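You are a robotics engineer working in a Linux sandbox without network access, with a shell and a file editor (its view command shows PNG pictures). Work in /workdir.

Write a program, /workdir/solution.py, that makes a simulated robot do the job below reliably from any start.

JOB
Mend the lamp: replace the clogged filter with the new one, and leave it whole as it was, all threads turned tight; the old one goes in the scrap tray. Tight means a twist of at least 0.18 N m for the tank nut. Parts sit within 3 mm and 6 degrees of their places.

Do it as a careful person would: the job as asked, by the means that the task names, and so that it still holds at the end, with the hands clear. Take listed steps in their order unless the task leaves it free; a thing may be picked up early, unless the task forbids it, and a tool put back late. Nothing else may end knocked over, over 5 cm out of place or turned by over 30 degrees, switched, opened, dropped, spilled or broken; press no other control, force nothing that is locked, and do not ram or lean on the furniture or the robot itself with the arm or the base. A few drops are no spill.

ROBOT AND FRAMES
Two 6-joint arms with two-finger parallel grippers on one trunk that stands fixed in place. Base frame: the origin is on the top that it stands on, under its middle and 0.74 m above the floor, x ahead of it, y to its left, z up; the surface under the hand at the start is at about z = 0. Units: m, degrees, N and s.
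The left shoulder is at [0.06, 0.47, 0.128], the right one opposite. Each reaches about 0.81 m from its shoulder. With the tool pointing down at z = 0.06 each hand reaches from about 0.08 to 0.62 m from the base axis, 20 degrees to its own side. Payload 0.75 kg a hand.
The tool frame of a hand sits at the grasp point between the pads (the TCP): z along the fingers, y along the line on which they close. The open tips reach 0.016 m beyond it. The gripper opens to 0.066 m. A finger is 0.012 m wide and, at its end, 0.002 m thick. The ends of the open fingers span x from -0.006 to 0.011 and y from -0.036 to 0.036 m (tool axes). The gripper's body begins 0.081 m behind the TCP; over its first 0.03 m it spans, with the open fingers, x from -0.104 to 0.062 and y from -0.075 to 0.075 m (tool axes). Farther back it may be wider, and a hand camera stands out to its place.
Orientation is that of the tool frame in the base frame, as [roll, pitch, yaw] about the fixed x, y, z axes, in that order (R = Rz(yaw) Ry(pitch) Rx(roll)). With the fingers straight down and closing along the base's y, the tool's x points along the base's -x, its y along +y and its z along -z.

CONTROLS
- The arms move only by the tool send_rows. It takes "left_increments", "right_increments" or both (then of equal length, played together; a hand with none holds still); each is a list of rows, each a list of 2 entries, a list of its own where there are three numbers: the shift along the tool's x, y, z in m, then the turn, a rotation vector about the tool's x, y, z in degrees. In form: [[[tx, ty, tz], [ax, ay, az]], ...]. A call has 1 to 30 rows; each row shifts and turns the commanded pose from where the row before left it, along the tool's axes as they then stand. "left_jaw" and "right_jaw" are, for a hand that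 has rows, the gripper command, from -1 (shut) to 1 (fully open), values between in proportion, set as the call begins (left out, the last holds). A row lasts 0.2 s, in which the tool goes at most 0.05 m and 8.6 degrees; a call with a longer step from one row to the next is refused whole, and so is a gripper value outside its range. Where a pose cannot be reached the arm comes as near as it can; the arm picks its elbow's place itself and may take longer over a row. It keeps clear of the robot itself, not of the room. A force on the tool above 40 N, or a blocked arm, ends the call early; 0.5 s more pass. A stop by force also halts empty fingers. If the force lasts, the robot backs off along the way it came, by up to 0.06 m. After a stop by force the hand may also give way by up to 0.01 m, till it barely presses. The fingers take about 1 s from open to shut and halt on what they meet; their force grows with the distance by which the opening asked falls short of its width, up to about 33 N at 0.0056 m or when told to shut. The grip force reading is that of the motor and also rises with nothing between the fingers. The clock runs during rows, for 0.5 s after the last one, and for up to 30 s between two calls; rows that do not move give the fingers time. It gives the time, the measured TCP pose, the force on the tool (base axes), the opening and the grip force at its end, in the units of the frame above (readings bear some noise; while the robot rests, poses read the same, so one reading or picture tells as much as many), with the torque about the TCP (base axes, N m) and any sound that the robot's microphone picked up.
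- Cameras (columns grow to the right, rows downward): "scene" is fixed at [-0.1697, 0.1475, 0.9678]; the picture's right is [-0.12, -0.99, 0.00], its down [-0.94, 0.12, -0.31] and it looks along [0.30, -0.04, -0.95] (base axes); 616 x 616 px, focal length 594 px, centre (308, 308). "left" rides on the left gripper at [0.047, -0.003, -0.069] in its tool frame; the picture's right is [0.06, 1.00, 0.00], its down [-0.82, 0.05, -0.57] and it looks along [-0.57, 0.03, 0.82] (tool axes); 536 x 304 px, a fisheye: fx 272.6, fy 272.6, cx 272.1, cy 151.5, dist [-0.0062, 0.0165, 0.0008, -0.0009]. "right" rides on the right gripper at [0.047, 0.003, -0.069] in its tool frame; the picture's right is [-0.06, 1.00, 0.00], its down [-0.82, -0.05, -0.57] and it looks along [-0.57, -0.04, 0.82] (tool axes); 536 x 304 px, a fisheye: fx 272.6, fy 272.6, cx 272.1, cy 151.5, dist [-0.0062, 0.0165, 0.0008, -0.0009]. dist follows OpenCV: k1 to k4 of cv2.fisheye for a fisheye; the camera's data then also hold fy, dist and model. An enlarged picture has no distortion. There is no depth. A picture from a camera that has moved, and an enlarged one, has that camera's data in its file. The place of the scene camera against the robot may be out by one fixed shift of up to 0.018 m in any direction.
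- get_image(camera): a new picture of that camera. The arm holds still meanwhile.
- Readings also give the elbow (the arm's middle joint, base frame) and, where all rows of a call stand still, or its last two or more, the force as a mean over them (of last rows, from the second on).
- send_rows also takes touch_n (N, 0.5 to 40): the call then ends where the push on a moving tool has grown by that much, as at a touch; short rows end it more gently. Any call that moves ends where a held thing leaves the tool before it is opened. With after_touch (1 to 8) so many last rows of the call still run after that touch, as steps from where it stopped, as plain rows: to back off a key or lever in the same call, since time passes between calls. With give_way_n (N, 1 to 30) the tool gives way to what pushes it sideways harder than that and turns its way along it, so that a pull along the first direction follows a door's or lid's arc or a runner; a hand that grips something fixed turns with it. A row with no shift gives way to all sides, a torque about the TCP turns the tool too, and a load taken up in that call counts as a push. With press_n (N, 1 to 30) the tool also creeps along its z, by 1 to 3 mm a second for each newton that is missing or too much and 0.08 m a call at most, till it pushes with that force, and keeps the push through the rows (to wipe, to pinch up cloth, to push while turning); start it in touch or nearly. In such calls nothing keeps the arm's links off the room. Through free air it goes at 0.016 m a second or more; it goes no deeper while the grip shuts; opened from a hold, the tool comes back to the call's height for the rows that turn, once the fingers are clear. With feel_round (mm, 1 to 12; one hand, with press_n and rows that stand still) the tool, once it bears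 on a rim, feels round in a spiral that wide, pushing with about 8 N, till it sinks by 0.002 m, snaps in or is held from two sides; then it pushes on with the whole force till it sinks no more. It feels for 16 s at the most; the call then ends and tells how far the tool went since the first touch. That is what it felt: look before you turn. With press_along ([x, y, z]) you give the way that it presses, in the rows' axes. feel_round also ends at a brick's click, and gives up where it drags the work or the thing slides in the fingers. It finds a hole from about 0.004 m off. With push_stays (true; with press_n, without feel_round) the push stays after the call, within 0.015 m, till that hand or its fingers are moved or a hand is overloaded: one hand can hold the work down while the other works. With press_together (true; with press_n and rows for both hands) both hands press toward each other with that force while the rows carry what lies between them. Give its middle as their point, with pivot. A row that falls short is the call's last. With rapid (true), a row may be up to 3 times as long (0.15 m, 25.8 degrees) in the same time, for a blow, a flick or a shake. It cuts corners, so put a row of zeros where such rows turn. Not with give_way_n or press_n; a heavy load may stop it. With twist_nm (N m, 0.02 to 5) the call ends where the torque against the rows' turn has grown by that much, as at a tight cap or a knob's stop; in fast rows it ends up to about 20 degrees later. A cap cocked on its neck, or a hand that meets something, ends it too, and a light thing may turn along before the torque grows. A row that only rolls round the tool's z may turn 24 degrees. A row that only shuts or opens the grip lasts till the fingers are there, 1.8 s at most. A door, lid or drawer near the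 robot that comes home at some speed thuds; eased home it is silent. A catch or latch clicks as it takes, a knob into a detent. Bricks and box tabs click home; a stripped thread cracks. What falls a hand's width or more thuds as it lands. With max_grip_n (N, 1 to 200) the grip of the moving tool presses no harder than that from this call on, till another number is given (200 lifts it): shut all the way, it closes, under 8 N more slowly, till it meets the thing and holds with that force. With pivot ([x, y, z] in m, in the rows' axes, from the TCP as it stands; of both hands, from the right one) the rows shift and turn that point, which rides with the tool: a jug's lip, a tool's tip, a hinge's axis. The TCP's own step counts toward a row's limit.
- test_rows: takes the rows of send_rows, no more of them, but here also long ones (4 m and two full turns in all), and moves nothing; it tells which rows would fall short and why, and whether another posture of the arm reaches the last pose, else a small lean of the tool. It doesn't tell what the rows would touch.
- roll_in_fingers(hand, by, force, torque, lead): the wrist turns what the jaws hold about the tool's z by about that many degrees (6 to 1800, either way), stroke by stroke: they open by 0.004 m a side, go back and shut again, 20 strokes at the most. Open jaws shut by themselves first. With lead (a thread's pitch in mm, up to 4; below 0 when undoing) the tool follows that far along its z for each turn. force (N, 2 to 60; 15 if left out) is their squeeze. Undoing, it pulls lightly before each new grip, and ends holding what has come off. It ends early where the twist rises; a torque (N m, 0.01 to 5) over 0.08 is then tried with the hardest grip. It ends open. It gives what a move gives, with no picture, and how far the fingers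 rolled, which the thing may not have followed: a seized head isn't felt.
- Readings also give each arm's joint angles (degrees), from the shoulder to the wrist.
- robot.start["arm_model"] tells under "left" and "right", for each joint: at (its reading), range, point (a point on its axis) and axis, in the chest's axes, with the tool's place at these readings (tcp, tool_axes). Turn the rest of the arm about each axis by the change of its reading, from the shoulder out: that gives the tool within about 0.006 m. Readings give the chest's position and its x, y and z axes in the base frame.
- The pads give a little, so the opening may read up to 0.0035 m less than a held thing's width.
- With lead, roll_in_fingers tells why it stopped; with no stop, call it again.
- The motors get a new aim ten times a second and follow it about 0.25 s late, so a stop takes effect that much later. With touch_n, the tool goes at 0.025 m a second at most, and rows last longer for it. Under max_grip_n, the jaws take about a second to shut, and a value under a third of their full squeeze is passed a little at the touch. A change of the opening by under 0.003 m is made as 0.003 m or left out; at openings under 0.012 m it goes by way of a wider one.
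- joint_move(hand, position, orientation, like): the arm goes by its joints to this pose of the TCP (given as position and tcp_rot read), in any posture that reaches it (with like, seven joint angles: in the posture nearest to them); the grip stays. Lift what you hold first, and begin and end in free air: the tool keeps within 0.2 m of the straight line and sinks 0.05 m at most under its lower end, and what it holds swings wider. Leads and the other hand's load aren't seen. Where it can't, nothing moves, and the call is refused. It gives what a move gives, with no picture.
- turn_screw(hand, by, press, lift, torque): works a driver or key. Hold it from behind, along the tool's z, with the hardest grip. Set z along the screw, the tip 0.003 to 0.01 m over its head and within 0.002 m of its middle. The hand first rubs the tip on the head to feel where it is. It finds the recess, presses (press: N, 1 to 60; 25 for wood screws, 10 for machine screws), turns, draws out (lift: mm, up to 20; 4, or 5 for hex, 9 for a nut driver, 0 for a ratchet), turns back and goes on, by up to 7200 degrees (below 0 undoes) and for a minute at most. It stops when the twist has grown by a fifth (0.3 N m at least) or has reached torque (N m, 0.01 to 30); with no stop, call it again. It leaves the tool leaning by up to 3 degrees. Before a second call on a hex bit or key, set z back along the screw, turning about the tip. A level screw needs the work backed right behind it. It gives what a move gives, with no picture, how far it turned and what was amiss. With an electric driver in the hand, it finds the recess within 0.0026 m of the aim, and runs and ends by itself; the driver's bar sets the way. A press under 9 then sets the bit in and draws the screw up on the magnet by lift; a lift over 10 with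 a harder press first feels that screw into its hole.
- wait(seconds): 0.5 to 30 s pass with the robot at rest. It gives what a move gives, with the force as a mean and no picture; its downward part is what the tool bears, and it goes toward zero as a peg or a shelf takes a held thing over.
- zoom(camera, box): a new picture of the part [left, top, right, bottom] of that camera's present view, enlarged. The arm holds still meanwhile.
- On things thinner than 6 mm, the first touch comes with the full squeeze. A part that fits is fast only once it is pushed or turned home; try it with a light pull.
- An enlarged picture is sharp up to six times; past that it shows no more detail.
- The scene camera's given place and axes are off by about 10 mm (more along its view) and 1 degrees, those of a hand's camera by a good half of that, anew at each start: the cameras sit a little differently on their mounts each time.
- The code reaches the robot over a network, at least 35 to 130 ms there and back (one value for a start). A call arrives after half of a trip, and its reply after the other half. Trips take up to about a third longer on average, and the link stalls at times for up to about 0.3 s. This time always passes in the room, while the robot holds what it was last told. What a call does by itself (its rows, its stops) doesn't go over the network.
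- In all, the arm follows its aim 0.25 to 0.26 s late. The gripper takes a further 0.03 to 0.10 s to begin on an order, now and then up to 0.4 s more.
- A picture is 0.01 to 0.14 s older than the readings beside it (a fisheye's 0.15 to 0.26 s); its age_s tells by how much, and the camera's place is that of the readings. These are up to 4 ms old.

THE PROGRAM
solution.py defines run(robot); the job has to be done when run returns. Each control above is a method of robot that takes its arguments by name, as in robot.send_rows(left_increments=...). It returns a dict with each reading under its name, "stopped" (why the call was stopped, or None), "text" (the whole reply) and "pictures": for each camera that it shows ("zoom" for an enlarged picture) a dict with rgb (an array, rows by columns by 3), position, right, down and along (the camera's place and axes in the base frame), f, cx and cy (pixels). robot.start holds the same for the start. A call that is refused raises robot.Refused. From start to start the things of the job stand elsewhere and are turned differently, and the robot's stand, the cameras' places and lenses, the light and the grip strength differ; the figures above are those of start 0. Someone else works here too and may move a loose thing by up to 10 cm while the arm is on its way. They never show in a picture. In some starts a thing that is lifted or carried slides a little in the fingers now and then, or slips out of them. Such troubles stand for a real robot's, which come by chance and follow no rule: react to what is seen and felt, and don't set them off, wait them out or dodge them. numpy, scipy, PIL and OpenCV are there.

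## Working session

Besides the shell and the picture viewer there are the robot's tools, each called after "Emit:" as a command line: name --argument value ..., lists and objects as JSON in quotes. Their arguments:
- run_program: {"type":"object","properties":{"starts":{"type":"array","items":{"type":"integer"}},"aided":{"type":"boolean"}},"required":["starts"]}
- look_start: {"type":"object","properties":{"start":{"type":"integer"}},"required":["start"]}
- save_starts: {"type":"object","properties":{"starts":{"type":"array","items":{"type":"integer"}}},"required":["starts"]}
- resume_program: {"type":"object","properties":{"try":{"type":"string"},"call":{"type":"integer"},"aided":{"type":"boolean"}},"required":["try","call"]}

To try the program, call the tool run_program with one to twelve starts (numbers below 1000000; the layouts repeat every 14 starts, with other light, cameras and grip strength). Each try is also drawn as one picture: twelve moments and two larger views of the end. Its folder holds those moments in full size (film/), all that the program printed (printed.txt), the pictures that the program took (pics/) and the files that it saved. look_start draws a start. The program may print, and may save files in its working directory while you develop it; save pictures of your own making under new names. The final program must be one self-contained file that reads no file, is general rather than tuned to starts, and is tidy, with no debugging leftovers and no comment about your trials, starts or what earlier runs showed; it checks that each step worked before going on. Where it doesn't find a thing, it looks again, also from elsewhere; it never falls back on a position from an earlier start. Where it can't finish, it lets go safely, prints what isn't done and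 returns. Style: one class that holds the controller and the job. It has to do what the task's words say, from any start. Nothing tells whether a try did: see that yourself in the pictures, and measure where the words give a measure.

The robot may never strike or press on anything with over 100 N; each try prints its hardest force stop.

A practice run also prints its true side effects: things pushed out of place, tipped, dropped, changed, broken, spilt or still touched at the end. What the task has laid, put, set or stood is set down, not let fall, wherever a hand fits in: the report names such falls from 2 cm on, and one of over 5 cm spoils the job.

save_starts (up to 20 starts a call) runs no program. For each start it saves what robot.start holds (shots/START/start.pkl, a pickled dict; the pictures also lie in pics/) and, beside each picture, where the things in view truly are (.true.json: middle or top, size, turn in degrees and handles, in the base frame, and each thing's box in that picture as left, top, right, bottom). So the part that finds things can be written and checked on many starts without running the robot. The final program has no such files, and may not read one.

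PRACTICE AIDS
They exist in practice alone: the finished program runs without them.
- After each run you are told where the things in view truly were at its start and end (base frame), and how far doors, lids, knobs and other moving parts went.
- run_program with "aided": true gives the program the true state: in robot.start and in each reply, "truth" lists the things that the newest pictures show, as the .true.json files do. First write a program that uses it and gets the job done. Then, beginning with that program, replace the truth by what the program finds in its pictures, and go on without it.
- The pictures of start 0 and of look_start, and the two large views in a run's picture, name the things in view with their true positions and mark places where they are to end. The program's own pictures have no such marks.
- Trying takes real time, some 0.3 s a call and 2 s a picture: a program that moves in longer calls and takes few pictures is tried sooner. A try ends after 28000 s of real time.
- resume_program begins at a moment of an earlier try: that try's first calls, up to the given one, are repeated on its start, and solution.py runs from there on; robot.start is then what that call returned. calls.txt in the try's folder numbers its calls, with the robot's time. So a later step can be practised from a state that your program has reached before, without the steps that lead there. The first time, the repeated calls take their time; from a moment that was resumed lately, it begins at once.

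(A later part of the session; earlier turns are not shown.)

```bash
cd /workdir && sed -n 1,520p mend.py
```

```text
"""Mend the carbide lamp: take it apart, swap its filter and put it together again.

Every part is a solid of revolution whose outline is fitted to enlarged pictures.  The arms are
soft, so each fine move is steered by what the hand cameras see: the working hand's own camera
gives the part's place between the fingers, and the other hand watches the rod from the side.
"""
from types import SimpleNamespace

import cv2
import numpy as np
from scipy.spatial.transform import Rotation

UP = np.array([0.0, 0.0, 1.0])
SIDE = {"left": 1, "right": -1}
OTHER = {"left": "right", "right": "left"}
JOINTS = [0, 1, 3, 4, 5, 6]
FULL_OPENING = 0.066
TABLE = (-0.12, 0.48, -0.42, 0.42)  # the stretch that is searched: x from, x to, y from, y to
CELL = 0.002
BOARD_TOP = 0.010
BOARD_AREA = 0.02  # a red patch that is larger than this is a board
TRAY_SIZE = np.array([0.13, 0.10])
TRAY_FLOOR = 0.004
TRAY_RIM = 0.022
CLEAR = 0.145  # fingertips and what they carry cross the table above this height

# Poses of the left hand for looking round (position, yaw, pitch); the right one mirrors them.
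LOOKOUTS = {
    "middle": ((0.12, 0.25, 0.24), 90, 18),
    "board": ((0.05, 0.22, 0.24), 180, -25),
    "ahead": ((0.14, 0.22, 0.24), 180, 15),
    "below": ((0.12, 0.24, 0.24), 180, -5),
    "beside": ((0.12, 0.27, 0.24), 90, -20),
}


def profile(*corners):
    """Rows of radius, height and whether that rim shows as an edge; given in mm."""
    return np.array([(c[0] / 1000, c[1] / 1000, len(c) == 2) for c in corners], float)


POT = profile((41, 0), (41, 2.8), (35, 7), (35, 16, 0), (35.8, 17.4), (35, 18.9), (35, 30, 0),
              (35.8, 31.5), (35, 33), (35, 40), (32.5, 40), (32.5, 46.5), (31, 48), (4, 48),
              (4, 126.8, 0), (2.8, 128))
TANK = profile((36, 0), (36, 8), (35.5, 9), (35.5, 33), (36.1, 34), (35.5, 35), (35.5, 50),
               (32.9, 55), (15, 60), (15, 77), (14, 78), (4.5, 78))
NUT = profile((13.2, 0), (14, 0.8), (14, 13.2), (13.2, 14), (5.2, 14))
CUP = profile((22.5, 0), (22.5, 15), (21.5, 16.6), (4.5, 16.6))
FILTER = profile((17.8, 0), (19, 1.1), (19, 20.9), (17.8, 22), (5.7, 22))
ROD_TOP = POT[-1, 1]
REFLECTOR = profile((8.6, 0, 0), (19.3, 5.25, 0), (25.1, 10.5))
REFLECTOR_AT = (0.036, 0.0311)  # out from the tank's axis, and above its base


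def part(shape, colour, seat, spread, width, tips, force, entry):
    """seat: height of its base on the lamp; spread: radius of the room it takes; width and force:
    of the grip; tips and entry: how far above its base the fingertips end and its bore begins."""
    return SimpleNamespace(shape=shape, height=shape[-1, 1], colour=colour, seat=seat, spread=spread,
                           width=width, tips=tips, force=force, entry=entry)


PARTS = {
    "nut": part(NUT, "copper", 0.118, 0.014, 0.028, 0.0055, 200, 0.0),
    "tank": part(TANK, "brass", 0.040, 0.052, 0.030, 0.064, 200, 0.033),
    "cup": part(CUP, "steel", 0.056, 0.023, 0.045, 0.004, 12, 0.014),
    "old filter": part(FILTER, "dark", 0.048, 0.019, 0.038, 0.007, 5, 0.0),
    "new filter": part(FILTER, "white", 0.048, 0.019, 0.038, 0.007, 5, 0.0),
}
REVERSIBLE = ("nut", "old filter", "new filter")  # these are the same either way up

# The silhouette of a finger in the tool frame, from its inner face outward: the outer edge,
# the end and the inner edge.
FINGER = np.array([(13.2, 12.4, -8.8), (8.05, 1.47, 16.2), (8.05, 0.12, 16.2), (-1.67, 0.0, 16.0),
                   (-14.8, 3.8, -19.0)]) / 1000
TIP = 0.016

# Points on the outside of a hand, in the tool frame: fingers, their links, camera and body.
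HULL = np.array([(x, y, z) for xs, half, z in (((-0.006, 0.011), 0.038, TIP), ((-0.018, 0.018), 0.055, -0.03),
                                               ((0.035, 0.07), 0.02, -0.06),
                                               ((-0.104, -0.05, 0, 0.062), 0.075, -0.081))
                 for x in xs for y in np.linspace(-half, half, 5)])
TRUNK_RADIUS = 0.03
SHOULDER_RADIUS = 0.075
FRONT = 0.29  # the hands stay behind this x where they have the choice

STROKE = (120, 240)  # the yaws between which a hand turns the nut
THREAD = 0.008  # the nut comes free this far above its seat
SNUG = 0.08  # the twist (N m) that tells that the nut has met the tank
TIGHT = 0.24  # the least twist that is accepted, with a margin for the reading's noise
SLANT = 38  # how far (degrees) a hand can lean with its fingertips near the table
ATTEMPTS = 6


class Setback(Exception):
    """A step went wrong in a way that another attempt may mend."""


# ---------------------------------------------------------------------------------- geometry

def unit(v):
    return v / (np.linalg.norm(v, axis=-1, keepdims=True) + 1e-15)


def rot(vector):
    return Rotation.from_rotvec(vector).as_matrix()


def rotvec(matrix):
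    return Rotation.from_matrix(matrix).as_rotvec()


def swing(a, b):
    """The shortest rotation that takes direction a to direction b."""
    normal = np.cross(a, b)
    return rot(unit(normal) * np.arctan2(np.linalg.norm(normal), a @ b))


def angle(a, b):
    return np.degrees(np.arctan2(np.linalg.norm(np.cross(a, b)), a @ b))


def wrap(degrees):
    return (degrees + 180) % 360 - 180


def pointing_down(yaw, pitch=0.0):
    """Tool axes with the fingers down and x heading to yaw; pitch swings them away from x."""
    x = np.array([np.cos(np.radians(yaw)), np.sin(np.radians(yaw)), 0.0])
    return np.column_stack([x, np.cross(-UP, x), -UP]) @ rot([0, -np.radians(pitch), 0])


def yaw_of(axes):
    """The heading of the tool's x, in degrees from 0 to 360."""
    return np.degrees(np.arctan2(axes[0, 1], -axes[1, 1])) % 360


def solid(shape, base, axis=UP, squash=np.eye(3), score=0.0):
    """A solid of revolution that stands on the point base; squash is its deformation in a grip."""
    return SimpleNamespace(shape=shape, base=np.array(base, float), axis=np.array(axis, float),
                           squash=squash, score=score)


def moved(body, base, axis=None, score=0.0):
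    return solid(body.shape, base, body.axis if axis is None else axis, body.squash, score)


def frame_of(body):
    """The map from the solid's own coordinates to the base axes."""
    return body.squash @ swing(UP, body.axis)


def along(body, height):
    return body.base + body.axis * height


def middle_of(body):
    return along(body, body.shape[-1, 1] / 2)


def lies(body):
    return angle(body.axis, UP) > 55


def flipped(body):
    return moved(body, along(body, body.shape[-1, 1]), -body.axis, body.score)


def lowest(body):
    """The height of the solid's lowest point."""
    return body.base[2] + np.min(body.shape[:, 1] * body.axis[2] - body.shape[:, 0] * np.linalg.norm(body.axis[:2]))


def resting(shape, place, tilt=0.0, heading=0.0):
    """A solid that leans so far towards this heading, with its middle over a place on the ground."""
    body = solid(shape, place, rot(UP * np.radians(heading)) @ rot([0, np.radians(tilt), 0]) @ UP)
    return moved(body, 2 * body.base - np.r_[middle_of(body)[:2], lowest(body)])


def stack(heights, without=None):
    """The shape of the pot with parts on its rod, given by name with their heights, lowest first."""
    shape = POT[:-2]
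    for name, height in heights.items():
        if name != without:
            piece = PARTS[name].shape + [0, height, 0]
            below = POT[:10] if name == "tank" else shape[shape[:, 1] <= height + 1e-9]
            if below[-1, 1] < height - 1e-9:
                below = np.vstack([below, (below[-1, 0], height, 0)])
            shape = np.vstack([below, piece])
    return shape if shape[-1, 1] > POT[-2, 1] else np.vstack([shape, (POT[-2, 0], shape[-1, 1], 0), POT[-2:]])


def arm_chain(model, chest):
    """The six moving joints of an arm, from the robot's own model."""
    return SimpleNamespace(
        rest=np.radians(np.array(model["at"])[JOINTS]),
        points=np.array(model["point"])[JOINTS] + chest,
        axes=unit(np.array(model["axis"], float)[JOINTS]),
        limits=np.radians(np.array(model["range"])[JOINTS]),
        tcp=np.array(model["tcp"]) + chest,
        tool=Rotation.from_matrix(np.array(model["tool_axes"]).T).as_matrix())


def forward(chain, q):
    """Tool position, tool axes and Jacobian at joint angles q."""
    turn, shift, axes, points = np.eye(3), np.zeros(3), [], []
    for point, axis, step in zip(chain.points, chain.axes, rot(chain.axes * (q - chain.rest)[:, None])):
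        axes.append(turn @ axis)
        points.append(turn @ point + shift)
        shift = shift + turn @ (point - step @ point)
        turn = turn @ step
    tcp, axes = turn @ chain.tcp + shift, np.array(axes)
    return tcp, turn @ chain.tool, np.vstack([np.cross(axes, tcp - np.array(points)).T, axes.T])


def inverse(chain, position, axes, q):
    """Joint angles near q that give this tool pose, or None where there are none."""
    for _ in range(40):
        at, turn, jacobian = forward(chain, q)
        error = np.r_[position - at, rotvec(axes @ turn.T)]
        if np.abs(error).max() < 1e-6:
            return q
        step = np.linalg.solve(jacobian.T @ jacobian + 1e-6 * np.eye(6), jacobian.T @ error)
        q = q + step * min(1, 0.3 / np.abs(step).max())
    return None


def joint_lag(chain, q, direction):
    """How far each joint rests from its command after moving in the given direction."""
    tcp, axes, _ = forward(chain, q)
    extra = np.linalg.norm((tcp - 0.2 * axes[:, 2] - chain.points[1])[:2]) - 0.26
    rising = [-0.15, -0.25 + 1.75 * extra, -0.15, -0.15, -0.15, -0.2]
    falling = [0.15, 1.6 + 4.5 * extra, 0.4, 0.15, 0.25, 0.2]
    return np.radians(np.where(direction > 0, rising, falling))


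def rows_between(start, goal):
    """Rows for send_rows that lead from one pose to another."""
    (p0, axes), (p1, end) = start, goal
    turn = rotvec(axes.T @ end)
    count = int(max(np.linalg.norm(p1 - p0) / 0.045, np.degrees(np.linalg.norm(turn)) / 8)) + 1
    rows = []
    for _ in range(count):
        rows.append([(axes.T @ (p1 - p0) / count).tolist(), np.degrees(turn / count).tolist()])
        axes = axes @ rot(turn / count)
    return rows


# ------------------------------------------------------------------------------------ vision

def make_view(picture):
    """A picture with its camera; the square root of the levels evens out the grain."""
    rgb = np.asarray(picture["rgb"])
    axes = np.array([picture["right"], picture["down"], picture["along"]], float)
    return SimpleNamespace(
        rgb=rgb, image=np.sqrt(rgb.astype(np.float32) + 6), eye=np.array(picture["position"], float),
        axes=Rotation.from_matrix(axes).as_matrix(), focal=picture["f"],
        centre=np.array([picture["cx"], picture["cy"]]) - 0.5,
        dist=picture["dist"] if picture.get("model") == "fisheye" else None,
        free=np.ones(rgb.shape[:2], np.uint8), responses={})


def project(view, points):
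    local = (points - view.eye) @ view.axes.T
    if view.dist is None:
        return view.centre + view.focal * local[..., :2] / np.maximum(local[..., 2:], 1e-4)
    radius = np.hypot(local[..., 0], local[..., 1]) + 1e-12
    theta = np.arctan2(radius, local[..., 2])
    bent = theta * np.polyval(np.r_[view.dist[::-1], 1], np.minimum(theta, 1.5) ** 2)
    return view.centre + view.focal * (bent / radius)[..., None] * local[..., :2]


def sample(image, pixels):
    """The image's values at pixels of any array shape; zero outside."""
    flat = np.clip(pixels.reshape(-1, 2), -99, 9999).astype(np.float32)
    grid = np.concatenate([flat, np.zeros((-len(flat) % 1024, 2), np.float32)]).reshape(-1, 1024, 2)
    values = cv2.remap(image, grid, None, cv2.INTER_LINEAR)
    return values.reshape(grid.size // 2, -1)[:len(flat)].reshape(pixels.shape[:-1] + (-1,))


def in_sight(view, points):
    return sample(view.free, project(view, points))[..., 0] > 0


def normals(view, points, tangents):
    """Pixels of points on curves, and the curves' normals in the picture."""
    pixels = project(view, points)
    ahead = unit(project(view, points + 1e-4 * tangents) - pixels)
    return pixels, np.c_[-ahead[:, 1], ahead[:, 0]]


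def hides(body, eye, points):
    """Which of the points the body hides from the eye."""
    frame = np.linalg.inv(frame_of(body)).T
    steps = np.r_[0.0006, 0.001, np.arange(0.0015, 0.012, 0.001), np.arange(0.012, 0.16, 0.003)]
    ray = (points[:, None] + unit(eye - points)[:, None] * steps[:, None] - body.base) @ frame
    heights = body.shape[:, 1] + np.arange(len(body.shape)) * 1e-8
    wall = np.interp(ray[..., 2], heights, body.shape[:, 0], 0, 0)
    return (np.hypot(ray[..., 0], ray[..., 1]) < wall - 2e-5).any(1)


def outline(body, eye, spacing, others=()):
    """Points and tangents of the body's rims and silhouette as seen from the eye."""
    frame = frame_of(body)
    local = np.linalg.solve(frame, eye - body.base)
    points, tangents = [], []
    for radius, height, shows in body.shape:
        if shows:
            count = int(np.clip(2 * np.pi * radius / spacing, 12, 160))
            phi = (np.arange(count) + 0.5) * 2 * np.pi / count
            points.append(np.c_[radius * np.cos(phi), radius * np.sin(phi), np.full(count, height)])
            tangents.append(np.c_[-np.sin(phi), np.cos(phi), np.zeros(count)])
    distance, bearing = np.hypot(local[0], local[1]) + 1e-9, np.arctan2(local[1], local[0])
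    for (r0, z0, _), (r1, z1, _) in zip(body.shape, body.shape[1:]):
        cosine = (r0 + (r1 - r0) / max(z1 - z0, 1e-9) * (local[2] - z0)) / distance
        if z1 - z0 < 0.002 or abs(cosine) >= 1:
            continue
        seen = (z1 - z0) * np.sqrt(1 - cosine ** 2) * distance / np.linalg.norm(local - z0 * UP)
        count = int(max(2, 1.5 * seen / spacing))
        for phi in (bearing + np.arccos(cosine), bearing - np.arccos(cosine)):
            out = np.array([np.cos(phi), np.sin(phi), 0])
            low, high = r0 * out + z0 * UP, r1 * out + z1 * UP
            points.append(low + ((np.arange(count) + 0.5) / count)[:, None] * (high - low))
            tangents.append(np.tile(unit(high - low), (count, 1)))
    points, tangents = np.vstack(points) @ frame.T + body.base, np.vstack(tangents) @ frame.T
    for cover in (body, *others):
        keep = ~hides(cover, eye, points)
        points, tangents = points[keep], tangents[keep]
    return points, tangents


def peak(values, index):
    """The offset from index of a parabola's top through each row's neighbouring values."""
    rows = np.arange(len(values))
    left, top, right = (values[rows, index + k] for k in (-1, 0, 1))
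    return np.clip(0.5 * (left - right) / np.minimum(left - 2 * top + right, -1e-9), -0.5, 0.5)


def find_edges(view, pixels, across, reach):
    """The distance from each pixel to the best edge within reach, and how clear that edge is."""
    steps = np.arange(-reach - 4, reach + 5)
    sideways = np.c_[across[:, 1], -across[:, 0]][:, None, None] * np.arange(-2, 3)[:, None]
    scan = np.clip(pixels[:, None, None] + across[:, None, None] * steps[:, None, None] + sideways,
                   0, np.array(view.free.shape[::-1]) - 1)
    level = sample(view.image, scan).mean(2)
    slope = np.linalg.norm(2 * (level[:, 3:-1] - level[:, 1:-3]) + level[:, 4:] - level[:, :-4], axis=2) / 8
    inner, steps = slope[:, 1:-1], steps[3:-3]
    crest = (inner >= slope[:, :-2]) & (inner >= slope[:, 2:])
    best = np.argmax(crest * np.sqrt(inner) * np.exp(-0.5 * (steps / (0.6 * reach)) ** 2), 1)
    strength = inner[np.arange(len(best)), best] / max(np.percentile(slope, 30), 1e-3)
    return steps[best] + peak(slope, best + 1), np.clip((strength - 2.5) / 3, 0, 1)


def fit(view, guess, spread, others=(), reaches=(14, 9, 6, 4, 3, 2, 2)):
    """Move the solid onto the picture's edges.  spread: how far the guess may be off sideways,
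    in height (m) and in tilt (degrees).  The score is the share of the outline that was met."""
    prior = 1 / np.array([spread[0], spread[0], spread[1], *np.radians([spread[2]] * 2)]) ** 2
    body = guess
    for reach in reaches:
        spacing = 6 * np.linalg.norm(view.eye - along(body, body.shape[:, 1].mean())) / view.focal
        points, tangents = outline(body, view.eye, spacing, others)
        keep = in_sight(view, points) if len(points) else []
        if np.sum(keep) < 25:
            return moved(guess, guess.base)
        points, tilts = points[keep], swing(UP, body.axis)[:, :2]
        pixels, across = normals(view, points, tangents[keep])
        offset, clarity = find_edges(view, pixels, across, reach)
        shifts = np.stack([((project(view, points + 1e-5 * e) - pixels) * across).sum(1) / 1e-5
                           for e in np.eye(3)], 1)
        jacobian = np.c_[shifts, np.cross(points - body.base, shifts) @ tilts]
        pull = prior * np.r_[guess.base - body.base, np.cross(body.axis, guess.axis) @ tilts]
        step = np.zeros(5)
        for scale in (reach, reach / 2, reach / 3, reach / 3):
            weight = clarity / (1 + ((offset - jacobian @ step) / scale) ** 2) ** 2 / 4
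            information = jacobian.T @ (jacobian * weight[:, None]) + np.diag(prior)
            step = np.linalg.solve(information, jacobian.T @ (weight * offset) + pull)
        score = np.mean(clarity * np.exp(-0.5 * (offset - jacobian @ step) ** 2))
        body = moved(body, body.base + step[:3], rot(tilts @ step[3:]) @ body.axis, float(score))
    return body


def edge_directions(view, blur):
    """Each pixel's edge direction as a doubled angle, of length near one on a clear edge."""
    if blur not in view.responses:
        smooth = cv2.GaussianBlur(view.image, (0, 0), blur)
        gx, gy = cv2.Sobel(smooth, -1, 1, 0) / 8, cv2.Sobel(smooth, -1, 0, 1) / 8
        xx, yy, xy = (gx * gx).sum(2), (gy * gy).sum(2), (gx * gy).sum(2)
        weight = view.free / (xx + yy + (0.35 / blur) ** 2)
        view.responses[blur] = np.dstack([(xx - yy) * weight, 2 * xy * weight]).astype(np.float32)
    return view.responses[blur]


def match(view, points, tangents, shifts, blur):
    """How well curves agree with the picture's edges under each of the shifts."""
    if not len(points):
        return np.zeros(len(shifts))
    pick = np.linspace(0, len(points) - 1, min(120, len(points))).astype(int)
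    _, n = normals(view, points[pick], tangents[pick])
    doubled = np.c_[n[:, 0] ** 2 - n[:, 1] ** 2, 2 * n[:, 0] * n[:, 1]]
    seen = sample(edge_directions(view, blur), project(view, points[pick] + shifts[:, None]))
    return (seen * doubled).sum(2).mean(1)


def locate(view, guess, spread, others=()):
    """Search around the guess, then fit from the best few places."""
    middle = along(guess, guess.shape[:, 1].mean())
    pixel = np.linalg.norm(middle - view.eye) / view.focal
    span = 2 * spread[0]
    step = max(span / 16, 2 * pixel)
    grid = np.arange(-np.ceil(span / step), np.ceil(span / step) + 1) * step
    depths = np.arange(-2, 3) * spread[1] * 0.8 if spread[1] > 0.003 else [0]
    shifts = np.array([(x, y, z) for z in depths for x in grid for y in grid])
    shifts = shifts @ swing(UP, unit(view.eye - middle)).T
    agreement = match(view, *outline(guess, view.eye, 0.002, others), shifts,
                      round(max(1.0, 0.5 * step / pixel), 1))
    fits = []
    for _ in range(3):
        shift = shifts[np.argmax(agreement)]
        fits.append(fit(view, moved(guess, guess.base + shift), spread, others))
        agreement[np.linalg.norm(shifts - shift, axis=1) < 2.5 * step] = -1
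    return max(fits, key=lambda body: body.score)


def locate_loose(view, guess, spread):
    """Locate a solid that may stand, lean or lie; standing is preferred."""
    middle, ground = middle_of(guess), lowest(guess)

    def attempt(tilt, heading):
        body = resting(guess.shape, (0, 0, ground), tilt, heading)
        seen = view.eye + (middle - view.eye) * (middle_of(body) - view.eye)[2] / (middle - view.eye)[2]
        return locate(view, moved(body, body.base + np.r_[seen[:2], 0]), (*spread, 15 if tilt else 1))

    fits = [attempt(0, 0)]
    if angle(guess.axis, UP) > 3:
        fits.append(locate(view, guess, (*spread, 10 if lies(guess) else 4)))
    if max(body.score for body in fits) < 0.5:
        fits += [attempt(tilt, heading) for tilt, step in ((22, 60), (90, 30)) for heading in range(0, 360, step)]
    return max(fits, key=lambda body: body.score - 0.008 * min(angle(body.axis, UP), 10))


def finger_corners(opening, side):
    return (FINGER + [0, opening / 2, 0]) * [1, side, 1]


def finger_edges(opening):
    """Points and tangents on the silhouettes of both fingers, in the tool frame."""
    points, tangents = [], []
    for side in (1, -1):
        corners = finger_corners(opening, side)
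        for start, end, count in zip(corners, corners[1:], (14, 2, 6, 14)):
            points.append(np.linspace(start, end, count + 2)[1:-1])
            tangents.append(np.tile(unit(end - start) * side, (count, 1)))
    return np.vstack(points), np.vstack(tangents)


def mask_fingers(view, opening, position, axes):
    """Mark what the camera's own fingers cover, and the picture's border, as not free."""
    for side in (1, -1):
        c = finger_corners(opening, side)
        ring = [c[1] + 2.6 * (c[0] - c[1]), c[1], c[2], c[3], c[3] + 2.4 * (c[4] - c[3]),
                np.array([-0.02, side * (opening / 2 + 0.09), -0.068])]
        edge = np.vstack([np.linspace(a, b, 12) for a, b in zip(ring, ring[1:] + ring[:1])])
        pixels = np.clip(project(view, position + edge @ axes.T), -20000, 20000)
        cv2.fillPoly(view.free, [np.round(pixels).astype(np.int32)], 0)
    margin = 2 * int(2 + view.focal / 300) + 1
    view.free = cv2.erode(view.free, np.ones((margin, margin), np.uint8), borderValue=0)


def mask_solid(view, body):
    pixels = project(view, outline(body, view.eye, 0.003)[0])
    cv2.fillConvexPoly(view.free, cv2.convexHull(np.round(pixels).astype(np.int32)), 0)


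def fit_mount(views, openings):
    """Correct the views' common camera pose, given in the tool frame, so that the fingers'
    silhouettes meet their model.  Returns the share of the silhouettes that was met."""
    models = [finger_edges(opening) for opening in openings]
    shades = [np.minimum(view.image.mean(2), 8) for view in views]
    grid = np.arange(-0.022, 0.0221, 0.001)
    shifts = np.array([(x, y, z) for x in grid for y in grid for z in grid[1::3]])
    agreement = 0
    for view, shade, (points, tangents) in zip(views, shades, models):
        smooth = cv2.GaussianBlur(shade, (0, 0), 3)
        slope = np.dstack([cv2.Sobel(smooth, -1, 1, 0), cv2.Sobel(smooth, -1, 0, 1)])
        seen = sample(slope, project(view, points[::2] - shifts[:, None]))
        agreement = agreement + (seen * normals(view, points[::2], tangents[::2])[1]).sum((1, 2))
    eye, axes = views[0].eye + shifts[np.argmax(agreement)], views[0].axes
    prior, turned = 1 / np.r_[[0.01] * 3, np.radians([0.5] * 3)] ** 2, np.zeros(3)
    for reach in (12, 8, 5, 3, 3):
        rows, offsets, clear = [], [], []
        for view, shade, (points, tangents) in zip(views, shades, models):
            view.eye, view.axes = eye, axes
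            pixels, across = normals(view, points, tangents)
            steps = np.arange(-reach - 2, reach + 3)
            level = sample(shade, pixels[:, None] + across[:, None] * steps[:, None])[..., 0]
            rise = level[:, 2:] - level[:, :-2]
            best = np.argmax(rise[:, 1:-1], 1) + 1
            inside = level.min(1) > 0
            moves = np.stack([((project(view, points - 1e-5 * e) - pixels) * across).sum(1) / 1e-5
                              for e in np.eye(3)], 1)
            rows.append(np.c_[moves, np.cross(points - eye, moves)][inside])
            offsets.append((steps[best + 1] + peak(rise, best))[inside])
            clear.append((rise[:, 1:-1].max(1) > 0.8)[inside])
        jacobian, offset, clear = np.vstack(rows), np.concatenate(offsets), np.concatenate(clear)
        step = np.zeros(6)
        for scale in (reach, reach / 2, reach / 4):
            weight = clear / (1 + ((offset - jacobian @ step) / scale) ** 2) ** 2
            step = np.linalg.solve(jacobian.T @ (jacobian * weight[:, None]) + np.diag(prior),
                                   jacobian.T @ (weight * offset) - prior * np.r_[0, 0, 0, turned])
        eye, axes, turned = eye + step[:3], axes @ rot(step[3:]).T, turned + step[3:]
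    for view in views:
        view.eye, view.axes = eye, axes
    return np.mean(clear & (np.abs(offset - jacobian @ step) < 1.5))


def coloured(rgb, colour):
    """Which pixels may belong to a thing of this colour."""
    r, g, b = np.moveaxis(rgb.astype(np.float32) + 4, -1, 0)
    low, high = np.minimum(np.minimum(r, g), b), np.maximum(np.maximum(r, g), b)
    return {"brass": (r > 1.35 * b) & (g > 1.18 * b),
            "copper": (r > 1.25 * g) & (g > 1.12 * b),
```

```bash
cd /workdir && sed -n 520,1160p mend.py | head -c 29500
```

```text
            "copper": (r > 1.25 * g) & (g > 1.12 * b),
            "white": (low > 70) & (high < 1.55 * low),
            "steel": (low > 25) & (r < 1.38 * g),
            "dark": (high < 110) & (r < 1.5 * g) & (high < 2.2 * low),
            "red": (r > 1.42 * g) & (r - g > 1.7 * (g - b))}[colour]


def skin(body, eye):
    """Points spread over the surface of the body that faces the eye."""
    lengths = np.linalg.norm(np.diff(body.shape[:, :2], axis=0), axis=1)
    area = np.r_[0, np.cumsum(lengths * (body.shape[1:, 0] + body.shape[:-1, 0]))]
    share, phi = np.linspace(0.02, 0.98, 120) * area[-1], np.arange(120) * 2.4
    radius, height = (np.interp(share, area, body.shape[:, k]) for k in (0, 1))
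    points = np.c_[radius * np.cos(phi), radius * np.sin(phi), height] @ frame_of(body).T + body.base
    return points[~hides(body, eye, points)]


def colour_share(view, body, colour):
    points = skin(body, view.eye)
    points = points[in_sight(view, points)]
    return coloured(sample(view.rgb, project(view, points)), colour).mean() if len(points) else 0.0


def sweep(view, templates, colour, count, allowed):
    """The allowed places on the table that look most like one of these solids, given at the origin."""
    grid = np.arange(-10, 10) * 0.003
    shifts = np.array([(x, y, 0) for x in grid for y in grid])
    tint = (coloured(view.rgb, colour) * view.free).astype(np.float32)
    candidates = []
    for corner in table_grid(BOARD_TOP / 2)[15::30, 15::30].reshape(-1, 3):
        for body in (moved(template, template.base + corner) for template in templates):
            near = np.linalg.norm(corner - view.eye) < view.focal * 0.0021
            if near and in_sight(view, middle_of(body) + shifts[::7]).any():
                share = sample(tint, project(view, skin(body, view.eye)[::2] + shifts[:, None])).mean((1, 2))
                agreement = share * match(view, *outline(body, view.eye, 0.004), shifts, 1.0)
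                candidates += [moved(body, body.base + shifts[k], score=agreement[k])
                               for k in np.argsort(agreement)[-12:] if agreement[k] > 0.1]
    found = []
    for body in sorted(candidates, key=lambda candidate: -candidate.score):
        gaps = [np.linalg.norm(middle_of(body) - middle_of(other)) for other in found]
        if len(found) < count and min(gaps, default=1) > 1.2 * body.shape[:, 0].max() and allowed(body):
            found.append(body)
    return found


def reflector(tank, heading):
    out = swing(UP, tank.axis) @ rot(UP * np.radians(heading))[:, 0]
    return solid(REFLECTOR, along(tank, REFLECTOR_AT[1]) + out * REFLECTOR_AT[0], out)


def heading_in(view, tank):
    """Which way the tank's reflector faces (degrees), and how well it is seen."""
    headings, scores = np.arange(0, 360, 2), []
    for heading in headings:
        points, tangents = outline(reflector(tank, heading), view.eye, 0.002, [tank])
        keep = in_sight(view, points) if len(points) else np.zeros(0, bool)
        scores.append(match(view, points[keep], tangents[keep], np.zeros((1, 3)), 1.5)[0] * keep.sum() / 80)
    best = np.argmax(scores)
    return headings[best] + 2 * peak(np.roll(scores, 1 - best)[None], np.array([1]))[0], scores[best]


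def table_grid(height):
    x, y = np.meshgrid(np.arange(TABLE[0], TABLE[1], CELL), np.arange(TABLE[2], TABLE[3], CELL), indexing="ij")
    return np.dstack([x, y, np.full(x.shape, height)])


def patches(view, colour, height):
    """The connected patches of a colour on the table's grid, the largest first."""
    pixels = project(view, table_grid(height))
    tint = coloured(cv2.GaussianBlur(view.rgb, (0, 0), 1), colour) * view.free
    cells = cv2.morphologyEx(sample(tint, pixels)[..., 0], cv2.MORPH_OPEN, np.ones((3, 3), np.uint8))
    count, labels, stats, _ = cv2.connectedComponentsWithStats(cells, connectivity=4)
    return [labels == k for k in sorted(range(1, count), key=lambda k: -stats[k, 4]) if stats[k, 4] > 300]


def rim_of(patch):
    return cv2.convexHull(table_grid(0)[patch][:, :2].astype(np.float32))


def inset(rim, point):
    """How far inside the rim a point lies; below zero outside it."""
    return cv2.pointPolygonTest(rim, (float(point[0]), float(point[1])), True)


def tray_in(view, floor, share):
    """The middle of the scrap tray and the heading of its long side, or None.  This share of its
    border has to be in sight, since a piece of a half hidden board looks much the same."""
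    for patch in patches(view, "red", floor + TRAY_RIM):
        border = (cv2.dilate(patch.astype(np.uint8), np.ones((7, 7), np.uint8)) > 0) & ~patch
        corners = cv2.boxPoints(cv2.minAreaRect(rim_of(patch)))
        short, long = sorted(np.diff(corners[:3], axis=0), key=np.linalg.norm)
        sides = np.array([np.linalg.norm(long), np.linalg.norm(short)])
        if (np.all(np.abs(sides / TRAY_SIZE - 1.03) < 0.2) and patch.sum() * CELL ** 2 > 0.55 * sides.prod()
                and in_sight(view, table_grid(floor + TRAY_RIM)[border]).mean() > share):
            return SimpleNamespace(middle=np.r_[corners.mean(0), floor + TRAY_FLOOR], long=np.r_[unit(long), 0])
    return None


# ----------------------------------------------------------------------------------- the job

class LampMender:
    """The controller of both arms and the job that they do."""

    def __init__(self, robot):
        self.robot = robot
        self.state = dict(robot.start)
        chest = np.array(self.state["chest position"])
        self.chain = {hand: arm_chain(self.state["arm_model"][hand], chest) for hand in SIDE}
        self.lean = {hand: np.zeros(3) for hand in SIDE}
        self.command = {hand: self.joints(hand) for hand in SIDE}
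        self.settled = True
        self.lens, self.mount = {}, {}
        for hand in SIDE:
            view = self.lens[hand] = make_view(self.state["pictures"][hand])
            position, axes = self.pose(hand)
            self.mount[hand] = (view.eye - position) @ axes, view.axes @ axes
        self.on_rod = {name: PARTS[name].seat for name in ("old filter", "cup", "tank", "nut")}
        self.lamp = None
        self.loose = {}
        self.let_go = {}
        self.spots = {}
        self.rims, self.balked = [], []
        self.as_found, self.tank_turn = {}, 0.0
        self.drag = [0.05]
        self.rest = self.misfit = self.doubt = None
        self.held = {hand: None for hand in SIDE}
        self.stand = {hand: np.zeros(3) for hand in SIDE}

    # ---- readings and motion

    def call(self, control, **arguments):
        reply = getattr(self.robot, control)(**arguments)
        self.state.update(reply)
        for hand, load in self.held.items():
            if load and self.opening(hand) < load.width - 0.006:
                self.let_go[load.name], self.held[hand] = (hand, self.in_hand(hand)), None
                raise Setback(f"the {load.name} slipped out of the fingers")
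        return reply

    def read_pose(self, hand):
        angles = self.state[f"{hand}_tcp_rot"]
        return (np.array(self.state[f"{hand}_position"]),
                Rotation.from_euler("xyz", angles, degrees=True).as_matrix())

    def arm_plane(self, hand, position):
        """The turn about the vertical from straight ahead to where the arm points."""
        out = position - self.chain[hand].points[0]
        return rot(UP * np.arctan2(out[1], out[0]))

    def levelling(self, hand, position):
        """The turn from the tool's axes as they are read to its true ones."""
        return rot(self.arm_plane(hand, position) @ self.lean[hand])

    def pose(self, hand):
        position, axes = self.read_pose(hand)
        return position, self.levelling(hand, position) @ axes

    def opening(self, hand):
        return self.state[f"{hand}_grip_width"]

    def joints(self, hand):
        """The joint angles that agree with the tool pose as it is read."""
        read = np.radians(np.array(self.state[f"{hand}_joint angles"])[JOINTS])
        exact = inverse(self.chain[hand], *self.read_pose(hand), read)
        return read if exact is None else exact

    def send(self, hand, rows, **options):
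        """Play rows; returns why they were stopped, or None."""
        self.settled = False
        for first in range(0, len(rows), 30):
            reply = self.call("send_rows", **{f"{hand}_increments": rows[first:first + 30]}, **options)
            if reply["stopped"]:
                return reply["stopped"]
        return None

    def play(self, hand, commands, **options):
        """Lead the commanded pose through these joint angles."""
        poses = [forward(self.chain[hand], q)[:2] for q in [self.command[hand], *commands]]
        self.command[hand] = commands[-1].copy()
        return self.send(hand, [row for a, b in zip(poses, poses[1:]) for row in rows_between(a, b)], **options)

    def path(self, hand, position, axes, stride=0.025):
        """Joint angles along the straight way to a pose, or None where it is out of reach."""
        chain, (start, start_axes) = self.chain[hand], self.read_pose(hand)
        turn = rotvec(start_axes.T @ self.levelling(hand, position).T @ axes)
        count = int(max(np.linalg.norm(position - start) / stride, np.degrees(np.linalg.norm(turn)) / 7)) + 1
        path = [self.joints(hand)]
        for share in np.arange(1, count + 1) / count:
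            q = inverse(chain, start + (position - start) * share, start_axes @ rot(turn * share), path[-1])
            if q is None or (q < chain.limits[:, 0]).any() or (q > chain.limits[:, 1]).any():
                return None
            path.append(q)
        return path

    def follow(self, hand, path, **options):
        """Move along joint angles, with each command set ahead by the joint's friction."""
        chain, aim, commands = self.chain[hand], self.command[hand].copy(), []
        reached, direction = path[0], np.zeros(6)
        for q in path[1:]:
            moves = np.abs(q - reached) > np.radians([0.04, 0.12, 0.06, 0.03, 0.03, 0.15])
            lag = joint_lag(chain, q, q - reached)
            if len(path) > 2 and moves[1] and abs(reached[1] - lag[1] - aim[1]) > np.radians(0.7):
                commands.append(np.r_[aim[0], reached[1] - lag[1], aim[2:]])
            direction = np.where(moves, np.sign(q - reached), direction)
            aim, reached = np.where(moves, q - lag, aim), np.where(moves, q, reached)
            commands.append(aim)
        stopped = self.play(hand, commands, **options)
        now = self.joints(hand)
        if stopped:
            at = self.read_pose(hand)[0]
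            self.command[hand] = min(commands, key=lambda q: np.linalg.norm(forward(chain, q)[0] - at)).copy()
            return stopped
        held = np.clip(aim, now - joint_lag(chain, now, -np.ones(6)), now - joint_lag(chain, now, np.ones(6)))
        slid = (np.abs(now - path[0]) > np.radians(0.3)) & (direction != 0)
        self.command[hand] = aim + 0.75 * (np.where(slid, now - joint_lag(chain, now, direction), held) - aim)
        return None

    def reaches(self, hand, position, axes):
        """Whether the hand gets to a pose from where it is, with a little to spare."""
        out = unit(position - self.chain[hand].points[1])
        return self.path(hand, position + 0.012 * out, axes, 0.06) is not None

    def clearance(self, hand, position, axes, ignore=None):
        """How far the hand at this pose stays from the robot, the lamp and the loose parts."""
        points = position + HULL @ axes.T
        things = [(np.zeros(3), TRUNK_RADIUS, 1.0)]
        things += [(chain.points[0], SHOULDER_RADIUS, 0.2) for chain in self.chain.values()]
        if ignore != "lamp":
            things += [(self.stand[hand], POT[0, 0], 0.07),
                       (self.stand[hand], 0.05 if "tank" in self.on_rod else 0.02, ROD_TOP)]
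        things += [(body.base, PARTS[name].spread, body.base[2] + PARTS[name].height)
                   for name, body in self.loose.items() if name != ignore]
        gaps = [np.where(points[:, 2] < top + 0.012, np.linalg.norm((points - base)[:, :2], axis=1) - radius, 1)
                for base, radius, top in things]
        return min(np.min(gaps), np.min(np.where(points[:, 1] < 0.08, FRONT - points[:, 0], 1)))

    def glide(self, hand, position, axes=None, stride=0.025, **options):
        path = self.path(hand, np.array(position, float), self.pose(hand)[1] if axes is None else axes, stride)
        if path is None:
            raise Setback(f"the {hand} hand cannot reach {np.round(position, 2)}")
        return self.follow(hand, path, **options)

    def move(self, hand, position, axes=None, stride=0.025):
        """A straight move that nothing is expected to stop."""
        stopped = self.glide(hand, position, axes, stride)
        if stopped:
            raise Setback(f"the {hand} arm was stopped: {stopped}")

    def miss(self, hand, position, axes):
        """How far the tool is from a pose: sideways and in height (m), and in turn (degrees)."""
        at, turn = self.pose(hand)
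        return (np.linalg.norm((position - at)[:2]), abs(position[2] - at[2]),
                np.degrees(np.linalg.norm(rotvec(turn.T @ axes))))

    def nudge(self, hand, position, axes, play, beyond=0.0):
        """One correction towards a pose, by the finest joints that can make it well enough for the
        point so far beyond the TCP.  The height may stay off by play, since the shoulder's friction
        makes small steps coarse."""
        (at, turn), q = self.pose(hand), self.joints(hand)
        lever = np.eye(6)
        lever[:3, 3:] = np.cross(turn[:, 2] * beyond, np.eye(3))
        lever /= np.r_[0.0002, 0.0002, play, np.radians([1.1, 1.1, 1.1])][:, None]
        error = lever @ np.r_[position - at, rotvec(axes @ turn.T)]
        jacobian = lever @ forward(self.chain[hand], q)[2]
        if np.linalg.norm(position - at) < 0.008:
            for joints in ([3, 4, 5], [2, 3, 4, 5], [0, 2, 3, 4, 5]):
                step = np.zeros(6)
                step[joints] = np.linalg.lstsq(jacobian[:, joints], error, rcond=None)[0]
                if np.abs(error - jacobian @ step).max() < 1 and np.abs(step).max() < 0.1:
                    self.follow(hand, [q, q + step])
                    return
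        self.move(hand, position, axes, 0.006)

    def sink(self, hand, depth):
        """Lower the tool by the shoulder alone, which at the rod's height does not lead it astray."""
        q = self.joints(hand)
        step = np.eye(6)[1] * -depth / forward(self.chain[hand], q)[2][2, 1]
        self.follow(hand, list(np.linspace(q, q + step, int(depth / 0.003) + 3)))

    def safe_height(self, hand):
        """The height of the tool at which hand and load clear the lamp."""
        load = self.held[hand]
        return CLEAR + TIP + (PARTS[load.name].tips + 0.02 * lies(self.in_hand(hand)) if load else 0)

    def stretch(self, hand, position, axes, stride):
        """Move to a place on the way; where the arm is too short for it, the tool leans outward."""
        hinge = unit(np.cross(position - self.chain[hand].points[0], UP))
        for lean in (0, 4, 8, 15):
            leaning = rot(hinge * np.radians(lean)) @ axes
            if self.path(hand, position, leaning, 0.06):
                break
        self.move(hand, position, leaning, stride)

    def rise_clear(self, hand):
        position, axes = self.pose(hand)
        if position[2] < self.safe_height(hand):
            self.stretch(hand, np.r_[position[:2], self.safe_height(hand) + 0.002], axes, 0.012)

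    def travel(self, hand, position, axes):
        """Go to a pose by way of the safe height."""
        position, (at, turn), height = np.array(position, float), self.pose(hand), self.safe_height(hand)
        if np.linalg.norm((position - at)[:2]) > 0.03 or angle(turn[:, 2], axes[:, 2]) > 45:
            if at[2] < height - 0.004:
                self.stretch(hand, np.r_[at[:2], height], turn, 0.025)
            if abs(yaw_of(axes) - yaw_of(turn)) > 150:
                self.stretch(hand, np.r_[(at + position)[:2] / 2, max(height, at[2])], pointing_down(180), 0.035)
            if position[2] < height - 0.004:
                self.stretch(hand, np.r_[position[:2], height], axes, 0.035)
        self.move(hand, position, axes, 0.035)

    def roll(self, hand, degrees, step=20, **options):
        """Turn the tool about its own axis."""
        count = int(abs(degrees) / step) + 1
        chain, before = self.chain[hand], self.joints(hand)[5]
        stopped = self.send(hand, [[[0, 0, 0], [0, 0, degrees / count]]] * count, **options)
        now = self.joints(hand)
        self.command[hand][5] = now[5] - joint_lag(chain, now, np.full(6, now[5] - before))[5]
        return stopped

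    def bear_down(self, hand, effort):
        """Push the tool down with shoulder and elbow, by some 15 N for an effort of one.
        Returns the commands of these joints that take the push away again."""
        chain, q, command = self.chain[hand], self.joints(hand), self.command[hand].copy()
        down = -np.sign(forward(chain, q)[2][2, 1:3])
        relaxed = command[1:3].copy()
        command[1:3] = q[1:3] - joint_lag(chain, q, np.r_[0, down, 0, 0, 0])[1:3]
        command[1:3] += effort * np.radians([0.9, 1.3]) * down
        self.play(hand, [command])
        return relaxed

    def bear_down_with(self, hand, newtons):
        """Push the tool down until the force reads this much; returns as bear_down does."""
        relaxed = self.bear_down(hand, 0.4)
        for _ in range(6):
            missing = newtons - self.state[f"{hand}_force"][2]
            if missing < 2:
                break
            down = -np.sign(forward(self.chain[hand], self.joints(hand))[2][2, 1:3])
            command = self.command[hand].copy()
            command[1:3] += min(missing / 22, 0.45) * np.radians([0.9, 1.3]) * down
            self.play(hand, [command])
        return relaxed

    def twist(self, hand):
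        """The torque with which the wrist turns clockwise."""
        return -np.array(self.state[f"{hand}_torque"]) @ self.read_pose(hand)[1][:, 2]

    def ease_off(self, hand, relaxed):
        """End the push and the wrist's twist."""
        command = self.command[hand].copy()
        command[1:3], command[5] = relaxed, self.joints(hand)[5]
        self.play(hand, [command])

    def set_jaw(self, hand, opening, force=200):
        jaw = float(np.clip(2 * opening / FULL_OPENING - 1, -1, 1))
        self.send(hand, [[[0, 0, 0], [0, 0, 0]]], **{f"{hand}_jaw": jaw}, max_grip_n=force)

    # ---- looking

    def snap(self, camera, box=None):
        """A picture, or the enlarged box, taken once the arms are at rest."""
        if not self.settled:
            self.call("wait", seconds=0.5)
            self.settled = True
        if box is None:
            view = make_view(self.call("get_image", camera=camera)["pictures"][camera])
        else:
            view = make_view(self.call("zoom", camera=camera, box=box)["pictures"]["zoom"])
        if camera in SIDE:
            self.put_on_hand(view, camera)
            if box is None and self.held[camera]:
                mask_solid(view, self.in_hand(camera))
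            mask_fingers(view, self.opening(camera), *self.pose(camera))
        return view

    def put_on_hand(self, view, hand):
        (position, axes), (eye, turn) = self.pose(hand), self.mount[hand]
        view.eye, view.axes = position + axes @ eye, turn @ axes.T

    def look_at(self, hand, bodies, margin):
        """An enlarged picture of these solids and of the margin (m) around them."""
        lens = self.lens[hand]
        self.put_on_hand(lens, hand)
        size = np.array(lens.free.shape[::-1])
        points = np.vstack([outline(body, lens.eye, 0.006)[0] for body in bodies])
        pixels = np.clip(project(lens, points), 0, size)
        spare = lens.focal * margin / np.linalg.norm(points - lens.eye, axis=1).mean()
        half = int(np.clip(np.ptp(pixels, axis=0).max() / 2 + spare, 40, size[1] / 2))
        u, v = np.clip((pixels.min(0) + pixels.max(0)) / 2, half, size - half).astype(int).tolist()
        return self.snap(hand, [u - half, v - half, u + half, v + half])

    def calibrate(self, hand):
        """Find where the hand's camera really sits from the look of its own fingers."""
        views, openings = [], []
        width, height = self.lens[hand].free.shape[::-1]
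        for opening in (0.02, 0.045, FULL_OPENING):
            self.set_jaw(hand, opening)
            views.append(self.snap(hand, [width // 2 - 130, 10, width // 2 + 130, 270]))
            views[-1].eye, views[-1].axes = self.mount[hand]
            openings.append(self.opening(hand))
        met = fit_mount(views, openings)
        if met > 0.7:
            self.mount[hand] = views[0].eye, views[0].axes
        return met

    # ---- finding things

    def go_lookout(self, hand, name):
        position, yaw, pitch = LOOKOUTS[name]
        self.travel(hand, np.array(position) * [1, SIDE[hand], 1], pointing_down(yaw * SIDE[hand], pitch))

    def withdraw(self, hand):
        """Take the hand out of the other one's way."""
        position, axes = self.pose(hand)
        if position[1] * SIDE[hand] < 0.2 or position[2] < 0.2:
            self.go_lookout(hand, "below")

    def plausible(self, body):
        """Whether a thing can be there: on the table, and not in the robot's stand or behind the front."""
        middle = middle_of(body)
        feet = [(np.zeros(3), 0.06)] + [(chain.points[0], SHOULDER_RADIUS + 0.02) for chain in self.chain.values()]
        return (abs(lowest(body)) < 0.05 and (middle[0] < FRONT + 0.02 or middle[1] > 0.08)
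                and all(np.linalg.norm((middle - foot)[:2]) > radius for foot, radius in feet))

    def recognise(self, hand, name, guess, spread):
        """The lamp or a loose part as the hand's camera sees it near the guess, or None.  The
        colour has to agree, unless the thing clearly stands there."""
        view = self.look_at(hand, [guess], 2 * spread[0] + 0.006)
        if name in PARTS:
            body = locate_loose(view, guess, spread)
        else:
            body = locate(view, guess, (*spread, 4))
            body = max(body, locate(view, moved(guess, body.base), (*spread, 4)), key=lambda found: found.score)
        fits = body.score > (0.35 if name in ("lamp", "tank") else 0.42) and self.plausible(body)
        clearly = body.score > 0.6 and not lies(body)
        return body if fits and (clearly or colour_share(view, body, self.colour(name)) > 0.3) else None

    def colour(self, name):
        return PARTS[name].colour if name in PARTS else "brass"

    def scan(self, hand, name):
        """What looks like the lamp or a loose part in all that the hand's camera shows, the best first."""
        shape = PARTS[name].shape if name in PARTS else stack(self.on_rod)
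        taken = [middle_of(body) for other, body in self.loose.items() if other != name]
        attitudes = [[(0, 0)]]
        if name in PARTS:
            taken.append(self.stand[hand])
            attitudes.append([(90, heading) for heading in range(0, 360 if name == "tank" else 180, 20)])
        view, found = self.snap(hand), []
        for group in attitudes:
            templates = [resting(shape, np.zeros(3), *attitude) for attitude in group]
            for guess in sweep(view, templates, self.colour(name), 4, self.plausible):
                if all(np.linalg.norm((middle_of(guess) - place)[:2]) > 0.03 for place in taken):
                    body = self.recognise(hand, name, guess, (0.006, 0.015))
                    if body and body.score > 0.5 and not lies(body):
                        return [body]
                    found += [body] if body else []
        return sorted(found, key=lambda body: -body.score)

    def search(self, first_hand, name):
        """Yield the sightings of a thing from one lookout after the other, each with the hand that saw it."""
        for lookout in sorted(LOOKOUTS, key=lambda other: other != ("board" if name in PARTS else "middle")):
            for hand in (first_hand, OTHER[first_hand]):
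                self.withdraw(OTHER[hand])
                self.go_lookout(hand, lookout)
                for body in self.scan(hand, name):
                    yield body, hand

    def get_ready(self, hand):
        """Rise clear of the table's things, and calibrate the hand's camera."""
        position, axes = self.pose(hand)
        for height in (0.31, 0.295, 0.28):
            if position[2] < height and self.path(hand, np.r_[position[:2], height], axes):
                self.move(hand, np.r_[position[:2], height])
                break
        self.move(hand, (0.16, 0.24 * SIDE[hand], 0.29), pointing_down(180))
        for lookout in ("below", "ahead", "middle", "board"):
            self.go_lookout(hand, lookout)
            if self.calibrate(hand) > 0.7:
                return
        raise Setback(f"the {hand} camera does not show its fingers clearly")

    def level(self, hand, lamp):
        """Learn the tool's true attitude from the standing lamp; returns where that then stands."""
        position = self.pose(hand)[0]
        turn = swing(lamp.axis, UP)
        self.lean[hand] = self.lean[hand] + self.arm_plane(hand, position).T @ rotvec(turn)
        return position + turn @ (lamp.base - position)

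    def place_lamp(self, hand, lamp):
        """Note where a hand has seen the lamp.  The arms read places differently, so each keeps its own."""
        shift = (lamp.base - self.stand[hand]) * [1, 1, 0]
        self.lamp, self.stand = lamp, {side: base + shift for side, base in self.stand.items()}

    def hover(self, hand, point):
        """Bring the hand over a point, or as near to it as the arm reaches."""
        axes, home = pointing_down(180), (0.14, 0.2 * SIDE[hand])
        for place in np.linspace(point[:2] - (0.012, 0), home, 24):
            position = np.r_[place, CLEAR + 0.035]
            if self.reaches(hand, position, axes) and self.clearance(hand, position, axes) > -0.04:
                break
        self.travel(hand, position, axes)

    def see_lamp(self, hand):
        """The lamp as the hand's camera shows it near its known place, or None.  A part that has
        left the fingers may or may not be on it."""
        for heights in [self.on_rod] + [{**self.on_rod, name: PARTS[name].seat} for name in self.let_go]:
            lamp = self.recognise(hand, "lamp", solid(stack(heights), self.stand[hand]), (0.012, 0.008))
            if lamp:
                return lamp
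        return None

    def find_lamp(self, hand):
        """Bring the hand over the lamp, wherever that stands now, and measure it."""
        known, sightings = self.stand[hand], self.search(hand, "lamp")
        while True:
            self.withdraw(OTHER[hand])
            self.hover(hand, self.stand[hand])
            lamp = self.see_lamp(hand)
            if lamp:
                self.place_lamp(hand, lamp)
                if np.linalg.norm(self.stand[hand] - known) > 0.025:
                    self.as_found.clear()  # someone has given the lamp a new place
                return lamp
            self.place_lamp(hand, self.next_lamp(sightings)[0])

    def next_lamp(self, sightings):
        for sighting in sightings:
            return sighting
        raise Setback("the lamp is not to be seen")

    def guesses(self, hand, name):
        """Yield where a loose part may be: at its known place, in sight from there, or elsewhere."""
        if name in self.loose:
            yield self.loose[name]
            yield from self.scan(hand, name)
        for body, _ in self.search(hand, name):
            yield body

    def inspect(self, hand, name, guess):
        self.withdraw(OTHER[hand])
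        self.hover(hand, middle_of(guess))
        body = self.recognise(hand, name, guess, (0.01, 0.008))
        return body if body and -0.012 < lowest(body) - self.stand[hand][2] < 0.025 else None

    def find_part(self, hand, name):
        """Bring the hand over a loose part, wherever that is now, and measure it.  Many things look
        a little like a lying part, so a faint one counts only where nothing better is found."""
        best = None
        for guess in self.guesses(hand, name):
            body = self.inspect(hand, name, guess)
            if body and (not lies(body) or body.score > 0.58):
                break
            if body and (not best or body.score > best.score):
                best = body
        else:
            body = best and self.inspect(hand, name, best)
        if not body:
            raise Setback(f"the {name} is not to be seen")
        rims = [rim_of(patch) for patch in patches(self.snap(hand), "red", self.stand[hand][2] + BOARD_TOP)]
        self.rims = [rim for rim in rims if inset(rim, middle_of(body)) < 0 or cv2.contourArea(rim) < BOARD_AREA]
        self.loose[name] = body
        return body

    def survey(self):
        for hand in SIDE:
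            self.get_ready(hand)
        for hand in SIDE:
            lamp, seer = self.next_lamp(self.search(hand, "lamp"))
            self.stand[hand] = self.level(seer, lamp)
        self.stand = {hand: self.level(hand, self.find_lamp(hand)) for hand in SIDE}

    # ---- taking hold

    def seated(self, name):
        """Where a part sits on the lamp."""
        return solid(PARTS[name].shape, along(self.lamp, self.on_rod.get(name, PARTS[name].seat)), self.lamp.axis)

    de
```

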